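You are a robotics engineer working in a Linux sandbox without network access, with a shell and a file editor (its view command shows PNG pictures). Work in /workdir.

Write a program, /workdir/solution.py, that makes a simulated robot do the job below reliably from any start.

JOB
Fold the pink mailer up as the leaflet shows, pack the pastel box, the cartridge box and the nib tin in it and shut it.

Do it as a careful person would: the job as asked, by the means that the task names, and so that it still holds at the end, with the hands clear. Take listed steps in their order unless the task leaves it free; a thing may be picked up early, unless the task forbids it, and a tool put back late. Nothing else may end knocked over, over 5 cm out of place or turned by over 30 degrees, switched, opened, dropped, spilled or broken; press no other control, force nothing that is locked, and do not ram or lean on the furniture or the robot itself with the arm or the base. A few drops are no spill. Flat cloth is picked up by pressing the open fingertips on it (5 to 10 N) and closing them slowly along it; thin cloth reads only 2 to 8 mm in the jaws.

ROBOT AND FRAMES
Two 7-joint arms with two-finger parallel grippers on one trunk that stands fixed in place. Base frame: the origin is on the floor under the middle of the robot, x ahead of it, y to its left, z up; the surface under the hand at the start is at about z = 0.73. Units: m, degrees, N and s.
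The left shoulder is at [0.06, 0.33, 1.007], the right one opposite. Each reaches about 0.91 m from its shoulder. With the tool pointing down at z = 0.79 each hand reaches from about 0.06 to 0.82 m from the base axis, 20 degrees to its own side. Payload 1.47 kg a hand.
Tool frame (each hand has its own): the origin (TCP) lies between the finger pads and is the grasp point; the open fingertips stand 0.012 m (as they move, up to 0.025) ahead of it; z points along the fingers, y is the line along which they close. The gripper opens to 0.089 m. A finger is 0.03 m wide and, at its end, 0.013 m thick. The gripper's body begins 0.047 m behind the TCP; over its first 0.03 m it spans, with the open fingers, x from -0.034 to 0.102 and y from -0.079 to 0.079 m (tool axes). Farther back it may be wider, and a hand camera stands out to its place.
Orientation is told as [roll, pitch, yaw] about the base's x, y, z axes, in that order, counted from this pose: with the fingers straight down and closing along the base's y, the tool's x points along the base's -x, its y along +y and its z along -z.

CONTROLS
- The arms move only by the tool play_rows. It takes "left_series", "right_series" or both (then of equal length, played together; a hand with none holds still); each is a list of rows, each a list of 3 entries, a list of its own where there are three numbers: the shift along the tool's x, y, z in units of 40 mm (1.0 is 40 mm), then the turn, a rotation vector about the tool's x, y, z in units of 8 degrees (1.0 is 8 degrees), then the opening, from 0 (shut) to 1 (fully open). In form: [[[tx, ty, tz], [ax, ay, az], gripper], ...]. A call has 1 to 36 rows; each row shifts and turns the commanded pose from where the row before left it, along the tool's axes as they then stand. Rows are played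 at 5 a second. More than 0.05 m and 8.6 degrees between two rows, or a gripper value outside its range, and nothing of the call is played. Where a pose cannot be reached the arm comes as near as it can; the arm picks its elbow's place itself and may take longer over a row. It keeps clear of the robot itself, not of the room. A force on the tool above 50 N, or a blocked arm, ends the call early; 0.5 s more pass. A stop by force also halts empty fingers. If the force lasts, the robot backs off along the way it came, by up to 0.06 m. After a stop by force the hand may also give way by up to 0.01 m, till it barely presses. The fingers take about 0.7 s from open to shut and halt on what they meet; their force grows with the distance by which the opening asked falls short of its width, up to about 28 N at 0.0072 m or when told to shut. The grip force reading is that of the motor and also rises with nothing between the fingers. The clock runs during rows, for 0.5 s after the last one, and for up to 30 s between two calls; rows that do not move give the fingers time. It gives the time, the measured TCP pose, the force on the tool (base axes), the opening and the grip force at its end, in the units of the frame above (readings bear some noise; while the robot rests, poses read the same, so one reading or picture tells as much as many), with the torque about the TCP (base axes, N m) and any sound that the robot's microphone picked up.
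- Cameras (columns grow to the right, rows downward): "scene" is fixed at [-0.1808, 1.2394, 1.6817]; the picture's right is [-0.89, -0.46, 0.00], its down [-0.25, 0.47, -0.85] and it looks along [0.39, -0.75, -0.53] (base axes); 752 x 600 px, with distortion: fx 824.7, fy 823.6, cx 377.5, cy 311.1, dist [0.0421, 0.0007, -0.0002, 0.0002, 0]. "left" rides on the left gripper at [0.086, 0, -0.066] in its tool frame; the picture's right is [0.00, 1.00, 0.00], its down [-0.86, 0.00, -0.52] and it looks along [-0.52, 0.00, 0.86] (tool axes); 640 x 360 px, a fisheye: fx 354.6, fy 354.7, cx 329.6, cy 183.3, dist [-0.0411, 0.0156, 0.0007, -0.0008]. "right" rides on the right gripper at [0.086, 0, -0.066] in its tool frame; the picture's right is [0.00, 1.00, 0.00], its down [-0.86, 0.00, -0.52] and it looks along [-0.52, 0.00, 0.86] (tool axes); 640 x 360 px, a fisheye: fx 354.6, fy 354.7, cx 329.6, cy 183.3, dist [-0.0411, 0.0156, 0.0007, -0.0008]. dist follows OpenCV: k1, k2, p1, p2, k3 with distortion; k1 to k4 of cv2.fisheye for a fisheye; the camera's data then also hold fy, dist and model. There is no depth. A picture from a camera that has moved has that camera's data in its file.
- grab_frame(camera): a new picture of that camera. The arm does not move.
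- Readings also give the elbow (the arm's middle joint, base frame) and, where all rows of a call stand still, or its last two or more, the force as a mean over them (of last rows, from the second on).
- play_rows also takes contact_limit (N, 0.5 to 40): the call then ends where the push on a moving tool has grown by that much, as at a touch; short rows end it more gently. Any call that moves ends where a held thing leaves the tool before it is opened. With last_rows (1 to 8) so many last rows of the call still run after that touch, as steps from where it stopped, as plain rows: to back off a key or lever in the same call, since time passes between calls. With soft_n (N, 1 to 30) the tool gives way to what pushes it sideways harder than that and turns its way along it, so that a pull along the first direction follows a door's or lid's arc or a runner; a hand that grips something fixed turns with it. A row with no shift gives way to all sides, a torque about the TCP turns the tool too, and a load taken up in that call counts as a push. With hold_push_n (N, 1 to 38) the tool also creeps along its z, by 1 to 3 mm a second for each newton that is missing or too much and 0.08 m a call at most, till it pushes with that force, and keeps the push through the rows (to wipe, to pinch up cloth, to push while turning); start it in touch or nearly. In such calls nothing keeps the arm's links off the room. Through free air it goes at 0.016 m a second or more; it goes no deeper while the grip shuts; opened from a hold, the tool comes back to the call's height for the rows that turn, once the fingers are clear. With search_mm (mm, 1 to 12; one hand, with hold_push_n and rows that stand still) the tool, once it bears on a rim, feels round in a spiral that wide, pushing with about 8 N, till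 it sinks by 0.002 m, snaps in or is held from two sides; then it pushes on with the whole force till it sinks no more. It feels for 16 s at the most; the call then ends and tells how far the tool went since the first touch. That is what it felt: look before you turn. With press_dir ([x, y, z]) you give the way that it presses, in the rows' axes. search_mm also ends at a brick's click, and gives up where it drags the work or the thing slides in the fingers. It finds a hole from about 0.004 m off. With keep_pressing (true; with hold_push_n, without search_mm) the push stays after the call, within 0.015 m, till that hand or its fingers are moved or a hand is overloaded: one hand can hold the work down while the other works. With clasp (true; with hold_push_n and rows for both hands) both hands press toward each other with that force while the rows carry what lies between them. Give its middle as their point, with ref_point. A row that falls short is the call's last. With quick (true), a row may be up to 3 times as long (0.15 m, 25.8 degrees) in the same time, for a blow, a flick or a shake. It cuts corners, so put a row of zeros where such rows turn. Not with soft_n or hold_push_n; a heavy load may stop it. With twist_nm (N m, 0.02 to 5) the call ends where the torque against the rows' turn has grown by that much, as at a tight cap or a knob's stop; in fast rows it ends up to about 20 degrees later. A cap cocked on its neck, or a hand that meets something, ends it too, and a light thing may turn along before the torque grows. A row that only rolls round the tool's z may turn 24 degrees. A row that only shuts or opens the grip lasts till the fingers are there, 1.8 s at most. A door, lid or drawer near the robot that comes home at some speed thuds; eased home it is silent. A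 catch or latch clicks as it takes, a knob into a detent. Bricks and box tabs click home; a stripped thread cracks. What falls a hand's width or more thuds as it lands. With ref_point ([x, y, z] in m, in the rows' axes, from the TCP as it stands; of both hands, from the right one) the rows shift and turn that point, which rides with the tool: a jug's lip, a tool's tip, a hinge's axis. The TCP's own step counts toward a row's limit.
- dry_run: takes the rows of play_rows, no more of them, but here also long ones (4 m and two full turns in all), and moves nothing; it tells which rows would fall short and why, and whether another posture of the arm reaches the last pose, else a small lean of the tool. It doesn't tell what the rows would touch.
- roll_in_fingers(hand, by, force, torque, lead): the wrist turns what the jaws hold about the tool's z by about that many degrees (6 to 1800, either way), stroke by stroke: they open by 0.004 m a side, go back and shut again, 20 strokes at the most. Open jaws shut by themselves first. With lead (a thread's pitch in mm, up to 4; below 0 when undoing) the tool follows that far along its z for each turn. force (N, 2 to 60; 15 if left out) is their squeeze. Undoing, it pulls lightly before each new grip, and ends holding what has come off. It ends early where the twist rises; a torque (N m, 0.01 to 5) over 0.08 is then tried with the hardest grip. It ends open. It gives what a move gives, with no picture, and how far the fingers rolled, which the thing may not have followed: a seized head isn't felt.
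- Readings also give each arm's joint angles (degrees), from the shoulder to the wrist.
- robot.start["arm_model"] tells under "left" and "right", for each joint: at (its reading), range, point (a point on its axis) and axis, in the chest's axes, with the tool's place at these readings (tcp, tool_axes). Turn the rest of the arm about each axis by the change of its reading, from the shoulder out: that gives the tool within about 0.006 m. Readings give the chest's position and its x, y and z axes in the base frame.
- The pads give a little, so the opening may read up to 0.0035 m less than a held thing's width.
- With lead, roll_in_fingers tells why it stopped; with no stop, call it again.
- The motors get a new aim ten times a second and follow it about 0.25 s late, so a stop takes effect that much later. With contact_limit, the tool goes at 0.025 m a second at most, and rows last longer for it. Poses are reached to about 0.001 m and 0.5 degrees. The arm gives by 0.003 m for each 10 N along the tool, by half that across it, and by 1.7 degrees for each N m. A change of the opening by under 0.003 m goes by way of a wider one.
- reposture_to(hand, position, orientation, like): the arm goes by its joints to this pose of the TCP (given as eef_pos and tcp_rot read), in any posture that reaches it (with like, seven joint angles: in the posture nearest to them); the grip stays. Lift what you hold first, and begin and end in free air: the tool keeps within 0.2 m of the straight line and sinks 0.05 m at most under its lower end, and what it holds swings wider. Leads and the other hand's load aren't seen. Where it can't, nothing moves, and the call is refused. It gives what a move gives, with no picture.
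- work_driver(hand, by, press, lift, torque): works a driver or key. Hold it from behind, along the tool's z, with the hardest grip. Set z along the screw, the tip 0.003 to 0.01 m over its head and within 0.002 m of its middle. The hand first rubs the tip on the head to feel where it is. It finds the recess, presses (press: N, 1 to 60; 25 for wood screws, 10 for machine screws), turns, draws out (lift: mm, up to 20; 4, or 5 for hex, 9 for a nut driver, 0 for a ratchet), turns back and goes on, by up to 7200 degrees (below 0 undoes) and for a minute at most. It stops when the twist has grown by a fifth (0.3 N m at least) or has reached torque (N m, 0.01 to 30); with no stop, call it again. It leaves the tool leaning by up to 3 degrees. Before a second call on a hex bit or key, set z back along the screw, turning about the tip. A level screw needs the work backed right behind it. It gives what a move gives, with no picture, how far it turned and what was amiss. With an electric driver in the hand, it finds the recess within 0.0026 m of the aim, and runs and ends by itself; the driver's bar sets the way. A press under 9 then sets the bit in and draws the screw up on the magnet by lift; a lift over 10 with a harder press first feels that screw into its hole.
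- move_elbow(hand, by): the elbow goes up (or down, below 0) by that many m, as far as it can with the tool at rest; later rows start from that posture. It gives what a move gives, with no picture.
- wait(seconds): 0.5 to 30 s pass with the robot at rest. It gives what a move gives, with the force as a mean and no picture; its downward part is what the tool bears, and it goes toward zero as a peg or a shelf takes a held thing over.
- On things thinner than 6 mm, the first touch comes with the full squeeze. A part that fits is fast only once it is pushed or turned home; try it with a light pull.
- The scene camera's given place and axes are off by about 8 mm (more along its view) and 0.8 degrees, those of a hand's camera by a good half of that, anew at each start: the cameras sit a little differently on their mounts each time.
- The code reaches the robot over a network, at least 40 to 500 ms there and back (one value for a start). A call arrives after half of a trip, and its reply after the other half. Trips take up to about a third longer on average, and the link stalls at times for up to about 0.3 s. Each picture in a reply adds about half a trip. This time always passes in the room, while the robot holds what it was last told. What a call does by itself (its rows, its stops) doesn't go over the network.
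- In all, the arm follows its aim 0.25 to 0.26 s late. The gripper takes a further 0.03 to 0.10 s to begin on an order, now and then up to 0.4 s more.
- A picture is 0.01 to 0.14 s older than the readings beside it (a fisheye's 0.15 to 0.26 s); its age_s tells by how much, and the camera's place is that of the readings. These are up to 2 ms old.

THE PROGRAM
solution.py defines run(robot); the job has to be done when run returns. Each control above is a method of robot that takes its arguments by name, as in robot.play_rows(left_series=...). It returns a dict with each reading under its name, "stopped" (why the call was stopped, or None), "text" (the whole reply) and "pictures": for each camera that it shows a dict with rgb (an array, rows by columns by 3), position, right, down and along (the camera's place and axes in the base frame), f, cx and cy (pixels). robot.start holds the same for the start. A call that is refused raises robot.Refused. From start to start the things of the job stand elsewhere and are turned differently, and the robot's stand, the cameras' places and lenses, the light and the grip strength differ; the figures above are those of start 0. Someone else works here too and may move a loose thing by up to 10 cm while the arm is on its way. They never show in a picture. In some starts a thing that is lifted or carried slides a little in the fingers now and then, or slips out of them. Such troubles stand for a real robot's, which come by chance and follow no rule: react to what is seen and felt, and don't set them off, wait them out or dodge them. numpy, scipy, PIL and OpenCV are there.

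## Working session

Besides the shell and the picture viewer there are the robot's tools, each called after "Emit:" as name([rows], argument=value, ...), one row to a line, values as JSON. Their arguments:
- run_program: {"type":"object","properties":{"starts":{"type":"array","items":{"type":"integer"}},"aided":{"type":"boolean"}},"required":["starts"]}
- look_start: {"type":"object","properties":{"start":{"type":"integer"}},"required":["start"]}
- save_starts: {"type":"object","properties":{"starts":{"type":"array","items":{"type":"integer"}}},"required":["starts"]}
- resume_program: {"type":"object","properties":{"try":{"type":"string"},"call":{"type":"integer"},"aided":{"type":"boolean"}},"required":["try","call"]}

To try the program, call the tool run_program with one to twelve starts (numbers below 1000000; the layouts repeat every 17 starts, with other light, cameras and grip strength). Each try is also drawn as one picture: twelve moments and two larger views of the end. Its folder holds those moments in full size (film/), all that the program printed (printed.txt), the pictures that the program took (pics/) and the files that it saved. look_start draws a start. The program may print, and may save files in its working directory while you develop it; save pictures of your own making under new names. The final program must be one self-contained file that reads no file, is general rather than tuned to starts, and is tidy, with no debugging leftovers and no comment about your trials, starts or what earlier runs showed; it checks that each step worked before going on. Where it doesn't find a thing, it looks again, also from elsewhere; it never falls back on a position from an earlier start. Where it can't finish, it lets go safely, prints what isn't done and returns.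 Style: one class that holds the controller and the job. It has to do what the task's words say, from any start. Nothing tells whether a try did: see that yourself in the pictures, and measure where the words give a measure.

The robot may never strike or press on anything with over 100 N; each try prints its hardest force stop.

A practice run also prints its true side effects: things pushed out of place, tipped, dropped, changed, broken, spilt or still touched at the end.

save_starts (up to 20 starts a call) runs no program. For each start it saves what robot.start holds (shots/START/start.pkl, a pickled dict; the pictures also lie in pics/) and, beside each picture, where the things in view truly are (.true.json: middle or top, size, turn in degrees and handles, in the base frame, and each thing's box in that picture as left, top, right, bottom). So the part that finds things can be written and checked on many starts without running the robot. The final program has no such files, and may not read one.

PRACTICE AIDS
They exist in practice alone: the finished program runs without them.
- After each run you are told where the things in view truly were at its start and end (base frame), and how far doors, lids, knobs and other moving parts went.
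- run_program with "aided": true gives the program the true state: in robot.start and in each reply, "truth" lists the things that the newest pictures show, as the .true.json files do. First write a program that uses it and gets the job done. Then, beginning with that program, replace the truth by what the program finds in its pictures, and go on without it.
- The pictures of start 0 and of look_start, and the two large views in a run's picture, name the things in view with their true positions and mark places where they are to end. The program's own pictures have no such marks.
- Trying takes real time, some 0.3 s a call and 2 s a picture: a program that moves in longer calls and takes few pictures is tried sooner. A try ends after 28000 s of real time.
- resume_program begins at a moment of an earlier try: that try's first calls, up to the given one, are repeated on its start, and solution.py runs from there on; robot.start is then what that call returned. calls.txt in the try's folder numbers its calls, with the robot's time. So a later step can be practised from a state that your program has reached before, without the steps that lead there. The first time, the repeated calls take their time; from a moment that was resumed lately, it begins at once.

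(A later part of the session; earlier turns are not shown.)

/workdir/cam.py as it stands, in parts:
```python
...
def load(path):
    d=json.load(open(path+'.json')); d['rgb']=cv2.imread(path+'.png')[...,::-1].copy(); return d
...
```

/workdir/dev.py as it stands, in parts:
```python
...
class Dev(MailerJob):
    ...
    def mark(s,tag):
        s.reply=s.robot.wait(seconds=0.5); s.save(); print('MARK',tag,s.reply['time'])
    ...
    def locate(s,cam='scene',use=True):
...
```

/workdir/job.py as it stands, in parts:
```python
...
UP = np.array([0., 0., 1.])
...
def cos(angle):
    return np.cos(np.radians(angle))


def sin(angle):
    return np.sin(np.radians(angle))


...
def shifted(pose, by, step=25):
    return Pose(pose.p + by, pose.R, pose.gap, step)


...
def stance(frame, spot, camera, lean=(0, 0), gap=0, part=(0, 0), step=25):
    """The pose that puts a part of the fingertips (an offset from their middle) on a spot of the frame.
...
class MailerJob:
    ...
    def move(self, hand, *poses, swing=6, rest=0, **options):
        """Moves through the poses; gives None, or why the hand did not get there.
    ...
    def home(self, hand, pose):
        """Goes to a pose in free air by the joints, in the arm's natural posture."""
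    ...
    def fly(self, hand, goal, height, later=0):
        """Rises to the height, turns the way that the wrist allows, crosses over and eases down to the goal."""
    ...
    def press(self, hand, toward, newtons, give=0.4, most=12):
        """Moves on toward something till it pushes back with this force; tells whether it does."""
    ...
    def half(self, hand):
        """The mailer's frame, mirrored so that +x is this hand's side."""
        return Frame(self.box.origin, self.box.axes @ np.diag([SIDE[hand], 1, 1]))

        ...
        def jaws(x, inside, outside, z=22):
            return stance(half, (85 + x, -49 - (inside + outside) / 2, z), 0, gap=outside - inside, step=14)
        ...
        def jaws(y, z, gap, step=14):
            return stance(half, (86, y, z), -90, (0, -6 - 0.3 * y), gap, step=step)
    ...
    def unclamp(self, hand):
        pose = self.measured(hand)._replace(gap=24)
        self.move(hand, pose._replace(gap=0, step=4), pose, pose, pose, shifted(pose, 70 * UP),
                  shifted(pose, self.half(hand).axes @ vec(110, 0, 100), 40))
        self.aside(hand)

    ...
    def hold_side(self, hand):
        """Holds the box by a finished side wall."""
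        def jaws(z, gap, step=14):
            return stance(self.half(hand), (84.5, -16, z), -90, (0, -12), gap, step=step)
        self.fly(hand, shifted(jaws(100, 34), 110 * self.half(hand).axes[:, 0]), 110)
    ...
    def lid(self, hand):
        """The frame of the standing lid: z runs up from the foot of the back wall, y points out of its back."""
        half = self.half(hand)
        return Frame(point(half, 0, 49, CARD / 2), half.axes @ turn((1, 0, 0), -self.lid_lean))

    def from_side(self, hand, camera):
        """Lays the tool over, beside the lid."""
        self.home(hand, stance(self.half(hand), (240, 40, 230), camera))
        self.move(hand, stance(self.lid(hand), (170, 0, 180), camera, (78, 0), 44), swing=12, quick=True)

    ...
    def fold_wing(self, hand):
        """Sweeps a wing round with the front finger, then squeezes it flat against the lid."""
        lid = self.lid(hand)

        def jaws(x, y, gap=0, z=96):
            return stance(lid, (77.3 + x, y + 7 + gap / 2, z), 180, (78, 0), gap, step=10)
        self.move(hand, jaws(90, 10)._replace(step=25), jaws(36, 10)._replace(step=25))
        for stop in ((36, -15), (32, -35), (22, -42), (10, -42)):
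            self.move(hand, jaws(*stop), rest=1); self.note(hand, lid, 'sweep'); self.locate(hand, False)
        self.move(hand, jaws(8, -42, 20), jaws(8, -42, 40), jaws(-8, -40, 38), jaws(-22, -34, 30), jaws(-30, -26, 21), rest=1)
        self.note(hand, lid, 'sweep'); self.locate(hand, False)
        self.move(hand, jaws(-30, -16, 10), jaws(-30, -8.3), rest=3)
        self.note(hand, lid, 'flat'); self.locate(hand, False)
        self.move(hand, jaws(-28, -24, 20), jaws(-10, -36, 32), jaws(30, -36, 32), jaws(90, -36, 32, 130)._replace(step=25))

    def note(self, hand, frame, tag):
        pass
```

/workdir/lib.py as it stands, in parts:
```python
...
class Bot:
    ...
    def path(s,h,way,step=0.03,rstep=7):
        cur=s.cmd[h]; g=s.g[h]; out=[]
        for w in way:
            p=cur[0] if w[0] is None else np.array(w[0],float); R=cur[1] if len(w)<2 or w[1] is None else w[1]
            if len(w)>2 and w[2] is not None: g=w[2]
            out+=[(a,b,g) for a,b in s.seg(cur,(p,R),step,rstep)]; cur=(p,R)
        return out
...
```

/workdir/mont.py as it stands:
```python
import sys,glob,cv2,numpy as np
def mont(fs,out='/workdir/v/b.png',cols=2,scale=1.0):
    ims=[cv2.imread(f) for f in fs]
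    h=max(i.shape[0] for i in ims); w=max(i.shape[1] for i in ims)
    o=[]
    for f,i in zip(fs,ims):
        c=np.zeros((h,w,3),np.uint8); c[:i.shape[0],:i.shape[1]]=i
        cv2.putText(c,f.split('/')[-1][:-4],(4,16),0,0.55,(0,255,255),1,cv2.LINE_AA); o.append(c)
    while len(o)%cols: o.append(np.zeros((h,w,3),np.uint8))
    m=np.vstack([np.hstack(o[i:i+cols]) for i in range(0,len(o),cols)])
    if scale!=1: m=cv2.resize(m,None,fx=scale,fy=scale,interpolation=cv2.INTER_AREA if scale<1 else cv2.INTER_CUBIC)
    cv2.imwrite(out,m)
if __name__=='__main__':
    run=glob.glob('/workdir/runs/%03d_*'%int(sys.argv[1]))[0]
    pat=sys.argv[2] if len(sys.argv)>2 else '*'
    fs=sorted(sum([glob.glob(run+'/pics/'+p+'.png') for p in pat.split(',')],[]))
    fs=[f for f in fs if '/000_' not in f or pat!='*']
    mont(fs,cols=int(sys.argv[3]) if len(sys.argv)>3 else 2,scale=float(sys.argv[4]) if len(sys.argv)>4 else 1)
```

Emit:
resume_program(try="093_start0", call=238, aided=true)

```text
start 0: the program ran to its end; ended at 554 s after 19 calls; force stops 0; side effects: post box right side is still touched; post box right inner is still touched; picture: runs/094_start0/film.png
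truly, at the start (base frame, m): pink mailer middle [0.336, -0.126, 0.731], turned -103.0 degrees; pastel box middle [0.499, 0.161, 0.739], turned -111.0 degrees; pink mailer inside top [0.34, -0.126, 0.733], turned -103.0 degrees; cartridge box middle [0.599, 0.105, 0.738], turned -114.0 degrees; nib tin middle [0.302, 0.188, 0.738], turned -58.0 degrees; pink mailer tuck flap middle [0.553, -0.175, 0.731], turned to -0.0 degrees (shut 90.0, open 0.0); pink mailer lid middle [0.484, -0.159, 0.731], turned to -0.0 degrees (shut 90.0, open 0.0); pink mailer right lid wing middle [0.463, -0.254, 0.731], turned to 0.0 degrees (shut 90.0, open 0.0); pink mailer left lid wing middle [0.506, -0.065, 0.731], turned to 0.0 degrees (shut 90.0, open 0.0); pink mailer back wall middle [0.411, -0.143, 0.731], turned to -0.0 degrees (shut 90.0, open 0.0); mailer leaflet middle [0.752, -0.064, 0.863], turned -92.0 degrees; pink mailer right back ear middle [0.386, -0.246, 0.731], turned to 0.0 degrees (shut 90.0, open 0.0); pink mailer left back ear middle [0.433, -0.039, 0.731], turned to 0.0 degrees (shut 90.0, open 0.0); teal art marker cap middle [0.42, 0.289, 0.74], turned 82.0 degrees; yellow art marker cap middle [0.328, 0.286, 0.74], turned 102.0 degrees; pink mailer right outer wall middle [0.31, -0.239, 0.731], turned to -0.0 degrees (shut 90.0, open 0.0)
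truly, at the end (base frame, m): pink mailer middle [0.49, -0.022, 0.731], turned -94.0 degrees; pastel box middle [0.521, 0.301, 0.739], turned -90.0 degrees; pink mailer inside top [0.494, -0.022, 0.733], turned -94.0 degrees; cartridge box middle [0.59, 0.299, 0.738], turned -90.0 degrees; nib tin middle [0.561, 0.201, 0.738], turned -89.0 degrees; pink mailer right wall top middle [0.484, -0.106, 0.787], turned to 83.0 degrees (shut 90.0, open 0.0); pink mailer right front ear middle [0.453, -0.104, 0.76], turned to 89.4 degrees (shut 90.0, open 0.0); pink mailer right inner wall middle [0.484, -0.103, 0.761], turned to 97.5 degrees (shut 90.0, open 0.0); pink mailer right outer wall middle [0.484, -0.11, 0.759], turned to 89.8 degrees (shut 90.0, open 0.0); pink mailer right back ear middle [0.514, -0.109, 0.759], turned to 89.4 degrees (shut 90.0, open 0.0); pink mailer right lid wing middle [0.541, -0.122, 0.834], turned to 0.0 degrees (shut 90.0, open 0.0); pink mailer front wall middle [0.437, -0.018, 0.758], turned to 82.5 degrees (shut 90.0, open 0.0); pink mailer back wall middle [0.541, -0.025, 0.759], turned to 85.6 degrees (shut 90.0, open 0.0); pink mailer left lid wing middle [0.533, 0.051, 0.836], turned to 94.6 degrees (shut 90.0, open 0.0); pink mailer lid middle [0.548, -0.026, 0.834], turned to -1.4 degrees (shut 90.0, open 0.0); pink mailer tuck flap middle [0.528, -0.024, 0.88], turned to 96.9 degrees (shut 90.0, open 0.0)
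truly, parts that move: pink mailer tuck flap turns from 90 (shut) to 0 (open) degrees: -0 at the start, -0 to 172 on the way, 96.9 at the end; pink mailer lid turns from 90 (shut) to 0 (open) degrees: -0 at the start, -3.5 to 1.5 on the way, -1.4 at the end; pink mailer right lid wing turns from 90 (shut) to 0 (open) degrees: 0 at the start, 0 to 0 on the way, 0 at the end; pink mailer left lid wing turns from 90 (shut) to 0 (open) degrees: 0 at the start, 0 to 172 on the way, 94.6 at the end; pink mailer back wall turns from 90 (shut) to 0 (open) degrees: -0 at the start, -0 to 85.6 on the way, 85.6 at the end; pink mailer right back ear turns from 90 (shut) to 0 (open) degrees: 0 at the start, 0 to 89.8 on the way, 89.4 at the end; pink mailer left back ear turns from 90 (shut) to 0 (open) degrees: 0 at the start, 0 to 89.3 on the way, 89.3 at the end; pink mailer right outer wall turns from 90 (shut) to 0 (open) degrees: -0 at the start, -0 to 90.4 on the way, 89.8 at the end
restored 0.8
   at [489.2 -20.5] -93.8 tilt 0 t=528 bw=84 fw=82 lbe=89 lwt=86 rbe=89 riw=97 row=90 rwt=83
   sweep l tip [114.9  -8.2  96.5] err [ 1.7 -0.2  0.4] gap 0.0/23 F [0.4 1.8 0.4]
   at [487.7 -19.9] -93.0 tilt 0 t=536 fw=82 liw=93 llw=14 low=89 lwt=86 rbe=89 rfe=89 riw=97 row=90 rwt=83 (bw~88)
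   sweep l tip [110.1 -28.   95.2] err [ 0.8 -0.  -1. ] gap 0.0/23 F [0.6 2.1 0.1]
   at [487.  -20.1] -92.7 tilt 0 t=538 fw=82 liw=93 llw=39 low=89 lwt=86 rbe=89 rfe=89 riw=97 row=90 rwt=83 (bw~88)
   sweep l tip [100.3 -34.9  95.3] err [ 1.   0.1 -0.8] gap 0.0/23 F [ 1.4  2.2 -0.4]
   at [488. -20.] -93.2 tilt 0 t=540 lbe=89 liw=93 llw=57 low=89 lwt=86 rbe=89 rfe=89 riw=97 row=90 rwt=83 (bw~88)
   sweep l tip [ 88.9 -35.   96. ] err [ 1.7  0.1 -0.1] gap 0.0/23 F [2.2 1.3 0.1]
   at [488.3 -21. ] -93.7 tilt 1 t=542 lbe=89 liw=93 llw=75 low=89 lwt=86 rbe=90 rfe=90 riw=97 row=90 rwt=83 (bw~87)
   sweep l tip [50.8 -9.4 96. ] err [ 3.4 -1.   0.1] gap 21.3/1 F [ 1.4 -0.5 -0.3]
   at [489.7 -21. ] -94.2 tilt 1 t=546 lbe=89 liw=93 llw=148 low=89 lwt=86 l=-2 rbe=90 riw=97 row=90 rwt=83 tf=97 (bw~85)
   flat l tip [49.8 -2.4 97. ] err [ 2.9 -1.   1.1] gap 6.6/28 F [ 1.7 -1.2 -0.1]
   at [490. -22.] -93.9 tilt 1 t=548 lbe=89 liw=93 llw=172 low=89 lwt=86 l=-4 rbe=90 riw=97 row=90 rwt=83 tf=97 (bw~84)
   at [490.  -21.8] -94.0 tilt 0 t=552 bw=86 fw=82 llw=95 rbe=89 rfe=89 riw=98 row=90 rwt=83 tf=97
   at [490.  -21.8] -94.0 tilt 0 t=552 bw=86 fw=82 llw=95 lwt=86 rbe=89 rfe=89 riw=98 row=90 rwt=83 tf=97
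MARK wing 554.0
```

```bash
cd /workdir && python mont.py 94 '*left' 3 0.75
```

```text
(no output)
```

View /workdir/v/b.png

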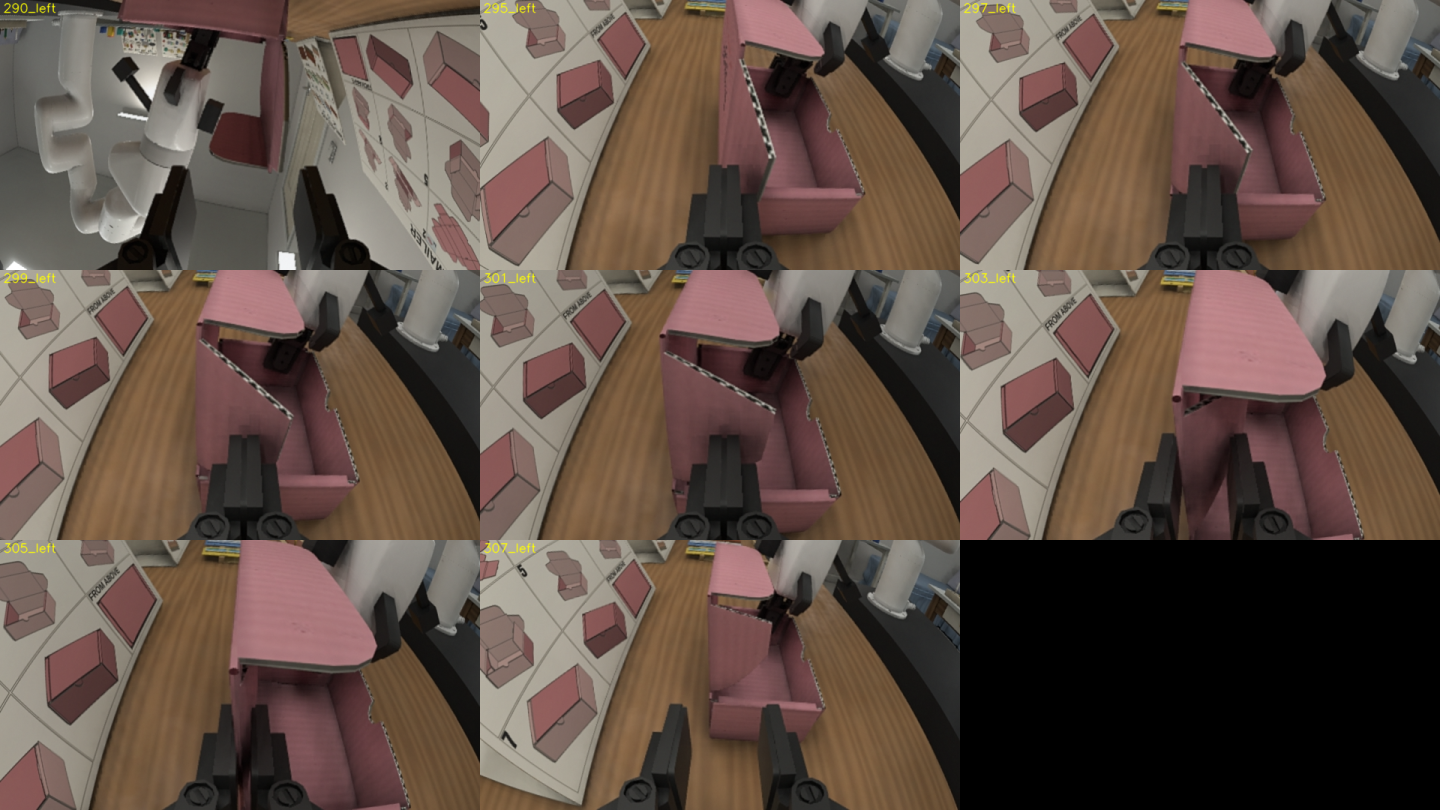

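```bash
cd /workdir && grep wait runs/094_start0/calls.txt | tail -1; python - <<'E'
import json
for t in json.load(open('shots/0/pics/000_scene.true.json')) if 1 else []:
    if isinstance(t,dict) and ('inside' in t['name'] or t['name'] in('pastel box','pink mailer')): print(t)
s=open('job.py').read()
s=s.replace("(84.5, -16, z), -90, (0, -12), gap","(84.5, -22, z), -90, (0, -14), gap")
s=s.replace('''        for stop in ((36, -15), (32, -35), (22, -42), (10, -42)):
            self.move(hand, jaws(*stop), rest=1); self.note(hand, lid, 'sweep'); self.locate(hand, False)
        self.move(hand, jaws(8, -42, 20), jaws(8, -42, 40), jaws(-8, -40, 38), jaws(-22, -34, 30), jaws(-30, -26, 21), rest=1)
        self.note(hand, lid, 'sweep'); self.locate(hand, False)
        self.move(hand, jaws(-30, -16, 10), jaws(-30, -8.3), rest=3)
''','''        self.move(hand, *(jaws(*stop) for stop in ((33, -15), (29, -35), (20, -40), (10, -40), (8, -40, 20), (8, -40, 38), (-8, -40, 38),
                                                   (-22, -34, 30), (-30, -26, 21), (-30, -16, 10), (-30, -8.3))), rest=3)
''')
s=s.replace("jaws(36, 10)._replace(step=25))","jaws(34, 10)._replace(step=25))")
s=s.replace('''    def note(self''','''    def stand_up(self, hand):
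        self.move(hand, stance(self.lid(hand), (190, 0, 200), 180, (78, 0), self.aim[hand].gap))
        self.home(hand, stance(self.half(hand), (250, 0, 230), 0))

    def note(self''')
open('job.py','w').write(s)
E
cat > solution.py <<'E'
import sys; sys.path.insert(0,'/workdir')
from dev import *
def run(robot):
    s=Dev(robot); h='left'; s.locate(h); s.lid_lean=6
    s.unclamp('right'); s.stand_up('left'); s.locate('right'); s.hold_side('left'); h='right'; s.locate(h)
    s.from_side(h,180); s.fold_wing(h); s.locate(h,False); s.unclamp('left'); s.stand_up(h); s.locate(h); s.locate(); s.mark('folded')
    h='left'; half=s.half(h)
    def finger(a,pre,step=10): 
        yh=np.interp(a,(-7,5),(55.7,48))
        return stance(half,(0,yh-94.5*sin(a)+np.interp(a,(0,90),(5,18)),57.6+94.5*cos(a)-pre),-90,step=step)
    s.fly(h,finger(-6,-15),190)
    s.move(h,finger(-6,2,3),rest=1); s.press(h,-UP,8); s.note(h,half,'top'); pre=(finger(-6,0).p-s.aim[h].p)[2]
    for a,k in ((5,1),(15,1),(25,.7),(40,.3),(55,0),(70,0),(80,0),(88,0),(92,0),(96,0)):
        s.move(h,finger(a,pre*k),rest=1); s.note(h,half,'a%d'%a); s.locate('right',False)
    s.locate('scene',False)
    s.move(h,shifted(s.aim[h],20*UP,5),shifted(s.aim[h],100*UP),rest=2); s.locate('right',False); s.locate('scene',False)
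E
```

```text
257 554.0 s wait
```

Emit:
resume_program(try="094_start0", call=257, aided=true)

```text
start 0: the program ran to its end; ended at 644 s after 46 calls; force stops 1, the hardest at 52 N; side effects: post box lid is still touched; picture: runs/095_start0/film.png
truly, at the start (base frame, m): pink mailer middle [0.336, -0.126, 0.731], turned -103.0 degrees; pastel box middle [0.499, 0.161, 0.739], turned -111.0 degrees; pink mailer inside top [0.34, -0.126, 0.733], turned -103.0 degrees; cartridge box middle [0.599, 0.105, 0.738], turned -114.0 degrees; nib tin middle [0.302, 0.188, 0.738], turned -58.0 degrees; pink mailer tuck flap middle [0.553, -0.175, 0.731], turned to -0.0 degrees (shut 90.0, open 0.0); pink mailer lid middle [0.484, -0.159, 0.731], turned to -0.0 degrees (shut 90.0, open 0.0); pink mailer right lid wing middle [0.463, -0.254, 0.731], turned to 0.0 degrees (shut 90.0, open 0.0); pink mailer left lid wing middle [0.506, -0.065, 0.731], turned to 0.0 degrees (shut 90.0, open 0.0); pink mailer back wall middle [0.411, -0.143, 0.731], turned to -0.0 degrees (shut 90.0, open 0.0); mailer leaflet middle [0.752, -0.064, 0.863], turned -92.0 degrees; pink mailer right back ear middle [0.386, -0.246, 0.731], turned to 0.0 degrees (shut 90.0, open 0.0); pink mailer left back ear middle [0.433, -0.039, 0.731], turned to 0.0 degrees (shut 90.0, open 0.0); teal art marker cap middle [0.42, 0.289, 0.74], turned 82.0 degrees; yellow art marker cap middle [0.328, 0.286, 0.74], turned 102.0 degrees; pink mailer right outer wall middle [0.31, -0.239, 0.731], turned to -0.0 degrees (shut 90.0, open 0.0)
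truly, at the end (base frame, m): pink mailer middle [0.492, -0.023, 0.731], turned -94.0 degrees; pastel box middle [0.521, 0.301, 0.739], turned -90.0 degrees; pink mailer inside top [0.496, -0.023, 0.733], turned -94.0 degrees; cartridge box middle [0.59, 0.299, 0.738], turned -90.0 degrees; nib tin middle [0.561, 0.201, 0.738], turned -89.0 degrees; pink mailer tuck flap middle [0.451, -0.02, 0.805], turned to 79.1 degrees (shut 90.0, open 0.0); pink mailer lid middle [0.507, -0.024, 0.805], turned to 75.2 degrees (shut 90.0, open 0.0); pink mailer front wall middle [0.439, -0.019, 0.758], turned to 80.1 degrees (shut 90.0, open 0.0); pink mailer left lid wing middle [0.504, 0.052, 0.788], turned to 94.2 degrees (shut 90.0, open 0.0); pink mailer right lid wing middle [0.494, -0.099, 0.788], turned to 94.3 degrees (shut 90.0, open 0.0); pink mailer left wall top middle [0.498, 0.062, 0.787], turned to 76.1 degrees (shut 90.0, open 0.0); pink mailer right wall top middle [0.487, -0.108, 0.787], turned to 76.0 degrees (shut 90.0, open 0.0); pink mailer back wall middle [0.546, -0.026, 0.759], turned to 80.3 degrees (shut 90.0, open 0.0); pink mailer left inner wall middle [0.497, 0.058, 0.761], turned to 102.9 degrees (shut 90.0, open 0.0); pink mailer right inner wall middle [0.487, -0.104, 0.761], turned to 103.1 degrees (shut 90.0, open 0.0); pink mailer left front ear middle [0.465, 0.064, 0.761], turned to 89.6 degrees (shut 90.0, open 0.0)
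truly, parts that move: pink mailer tuck flap turns from 90 (shut) to 0 (open) degrees: -0 at the start, -0 to 97.1 on the way, 79.1 at the end; pink mailer lid turns from 90 (shut) to 0 (open) degrees: -0 at the start, -5.5 to 75.3 on the way, 75.2 at the end; pink mailer right lid wing turns from 90 (shut) to 0 (open) degrees: 0 at the start, 0 to 172 on the way, 94.3 at the end; pink mailer left lid wing turns from 90 (shut) to 0 (open) degrees: 0 at the start, 0 to 172 on the way, 94.2 at the end; pink mailer back wall turns from 90 (shut) to 0 (open) degrees: -0 at the start, -0 to 91.4 on the way, 80.3 at the end; pink mailer right back ear turns from 90 (shut) to 0 (open) degrees: 0 at the start, 0 to 89.8 on the way, 89.4 at the end; pink mailer left back ear turns from 90 (shut) to 0 (open) degrees: 0 at the start, 0 to 89.9 on the way, 89.4 at the end; pink mailer right outer wall turns from 90 (shut) to 0 (open) degrees: -0 at the start, -0 to 90.4 on the way, 89.5 at the end
ap 9.8/28 F [ 0.4 -0.7  4.9]
   at [490.1 -23.4] -94.2 tilt 0 t=579 bw=85 fw=82 lbe=89 lfe=89 liw=94 llw=94 low=90 lwt=86 riw=98 tf=97
   flat r tip [47.3 -2.3 97.3] err [ 0.4 -0.8  1.4] gap 6.3/27 F [ 3.5 -1.9  0.6]
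   at [493.1 -20.9] -93.1 tilt 1 t=594 lbe=90 lfe=90 liw=95 llw=94 low=90 lwt=86 l=-6 rbe=89 riw=98 rlw=172 rwt=81 (bw~86)
   at [491.2 -22.2] -93.9 tilt 0 t=598 bw=88 fw=82 lbe=90 lfe=89 liw=95 llw=94 low=90 lwt=86 rlw=94 tf=97
   at [491.  -21.9] -94.0 tilt 0 t=612 lbe=89 lfe=89 liw=95 llw=94 low=90 lwt=84 rlw=94 rwt=81 tf=97 (bw~99)
   at [491.  -21.9] -94.0 tilt 0 t=612 lbe=89 lfe=89 liw=95 llw=94 low=90 lwt=84 rlw=94 rwt=81 tf=97 (bw~99)
MARK folded 614.9
   top l tip [  0.2  72.6 150.6] err [0.3 2.7 6.9] gap 0.1/22 F [-0.3  0.1  6.5]
   a5 l tip [  0.1  47.7 149.4] err [0.1 2.2 5.6] gap 0.1/22 F [1.2 0.6 4.1]
   at [491.  -21.8] -93.9 tilt 0 t=628 bw=91 lbe=89 liw=95 llw=94 low=90 lwt=84 l=10 riw=98 rlw=94 rwt=81 tf=97
   a15 l tip [  0.3  32.4 146.1] err [0.3 1.7 5.1] gap 0.1/22 F [1.4 0.1 4.6]
   at [491. -22.] -93.8 tilt 0 t=630 bw=91 fw=82 lbe=89 liw=95 llw=94 lwt=84 l=18 riw=98 rlw=94 rwt=81 tf=97
   a25 l tip [  0.8  16.2 140.6] err [ 0.8 -0.4  2.9] gap 0.1/22 F [-0.4  0.9  3.6]
   at [490.  -21.3] -94.0 tilt 0 t=632 bw=91 fw=82 lbe=89 liw=95 llw=94 lwt=84 l=26 riw=98 rlw=94 rwt=81 tf=97
   a40 l tip [  1.   -1.7 130.6] err [1.  0.3 3. ] gap 0.1/22 F [-0.6  0.2  2.7]
   at [489. -21.] -93.9 tilt 0 t=634 bw=91 fw=82 llw=94 low=90 lwt=84 l=38 riw=98 rlw=94 row=90 rwt=81 tf=97
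   a55 l tip [  0.4 -16.6 114.7] err [ 0.4 -0.1  2.9] gap 0.1/23 F [ 0.5 -0.9  2.8]
   at [490. -21.] -93.8 tilt 0 t=637 bw=91 fw=82 lfe=89 llw=94 lwt=84 l=52 rfe=89 riw=98 rlw=94 rwt=81 tf=97
   a70 l tip [ -1.3 -21.9 101.2] err [-1.1  3.7 11.3] gap 0.1/22 F [ 2.2  0.4 15.8]
   at [492. -23.] -93.8 tilt 0 t=639 bw=90 fw=82 lfe=90 llw=94 lwt=84 l=62 rfe=90 riw=98 rlw=94 rwt=81 tf=94
   a80 l tip [ -1.  -15.4  96.7] err [-0.7 12.6 22.7] gap 0.1/22 F [ 3.6  6.5 31.2]
   at [492. -23.] -93.8 tilt 0 t=641 bw=81 fw=81 lfe=90 llw=94 lwt=80 l=74 rfe=90 riw=99 rlw=94 rwt=80 tf=81
  ! left 642.9 stopped in row 3 (left hand): the force on the tool passed its limit at 52 N (the readings are from after the stop); the commanded pose is now the measured one
   at [492. -23.] -93.8 tilt 0 t=643 bw=80 fw=80 lfe=90 liw=103 llw=94 lwt=76 l=75 riw=103 rlw=94 rwt=76 tf=79
   at [492. -23.] -93.8 tilt 0 t=643 bw=80 fw=80 lfe=90 liw=103 llw=94 lwt=76 l=75 riw=103 rlw=94 rwt=76 tf=79
```

```bash
cd /workdir && head -14 runs/095_start0/printed.txt; python mont.py 95 '*right' 4 0.6; python -c "
import json
d=json.load(open('shots/0/pics/000_scene.true.json')); print(type(d), list(d)[:3] if isinstance(d,dict) else '')
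for t in (d['things'] if isinstance(d,dict) and 'things' in d else []):
    if 'inside' in t['name'] or t['name'] in('pastel box','pink mailer'): print(t)"
```

```text
restored 0.8
   at [490.  -21.6] -94.0 tilt 0 t=554 bw=85 fw=82 llw=94 rbe=89 rfe=89 riw=97 row=90 rwt=83 tf=97
   at [490.  -22.1] -94.0 tilt 0 t=569 llw=94 lwt=86 rbe=89 rfe=89 riw=98 row=90 rwt=82 tf=97 (bw~85)
   holding l tip [ 83.9 -20.9  29.4] err [-0.6  1.   2. ] gap 9.8/28 F [ 0.4 -0.7  4.9]
   at [490.1 -23.4] -94.2 tilt 0 t=579 bw=85 fw=82 lbe=89 lfe=89 liw=94 llw=94 low=90 lwt=86 riw=98 tf=97
   flat r tip [47.3 -2.3 97.3] err [ 0.4 -0.8  1.4] gap 6.3/27 F [ 3.5 -1.9  0.6]
   at [493.1 -20.9] -93.1 tilt 1 t=594 lbe=90 lfe=90 liw=95 llw=94 low=90 lwt=86 l=-6 rbe=89 riw=98 rlw=172 rwt=81 (bw~86)
   at [491.2 -22.2] -93.9 tilt 0 t=598 bw=88 fw=82 lbe=90 lfe=89 liw=95 llw=94 low=90 lwt=86 rlw=94 tf=97
   at [491.  -21.9] -94.0 tilt 0 t=612 lbe=89 lfe=89 liw=95 llw=94 low=90 lwt=84 rlw=94 rwt=81 tf=97 (bw~99)
   at [491.  -21.9] -94.0 tilt 0 t=612 lbe=89 lfe=89 liw=95 llw=94 low=90 lwt=84 rlw=94 rwt=81 tf=97 (bw~99)
MARK folded 614.9
   top l tip [  0.2  72.6 150.6] err [0.3 2.7 6.9] gap 0.1/22 F [-0.3  0.1  6.5]
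   a5 l tip [  0.1  47.7 149.4] err [0.1 2.2 5.6] gap 0.1/22 F [1.2 0.6 4.1]
   at [491.  -21.8] -93.9 tilt 0 t=628 bw=91 lbe=89 liw=95 llw=94 low=90 lwt=84 l=10 riw=98 rlw=94 rwt=81 tf=97
<class 'dict'> ['time_s', 'things']
{'name': 'pink mailer', 'centre': [0.336, -0.126, 0.731], 'size': [0.176, 0.098, 0.003], 'yaw': -103.0, 'tilt': 0, 'foot_top_z': [0.73, 0.733], 'box': [407, 301, 496, 353]}
{'name': 'pastel box', 'centre': [0.499, 0.161, 0.739], 'size': [0.078, 0.05, 0.018], 'yaw': -111.0, 'tilt': 0, 'foot_top_z': [0.73, 0.748], 'box': [289, 357, 338, 391]}
{'name': 'pink mailer inside', 'top': [0.34, -0.126, 0.733], 'size': [0.132, 0.071], 'yaw': -103.0}
```

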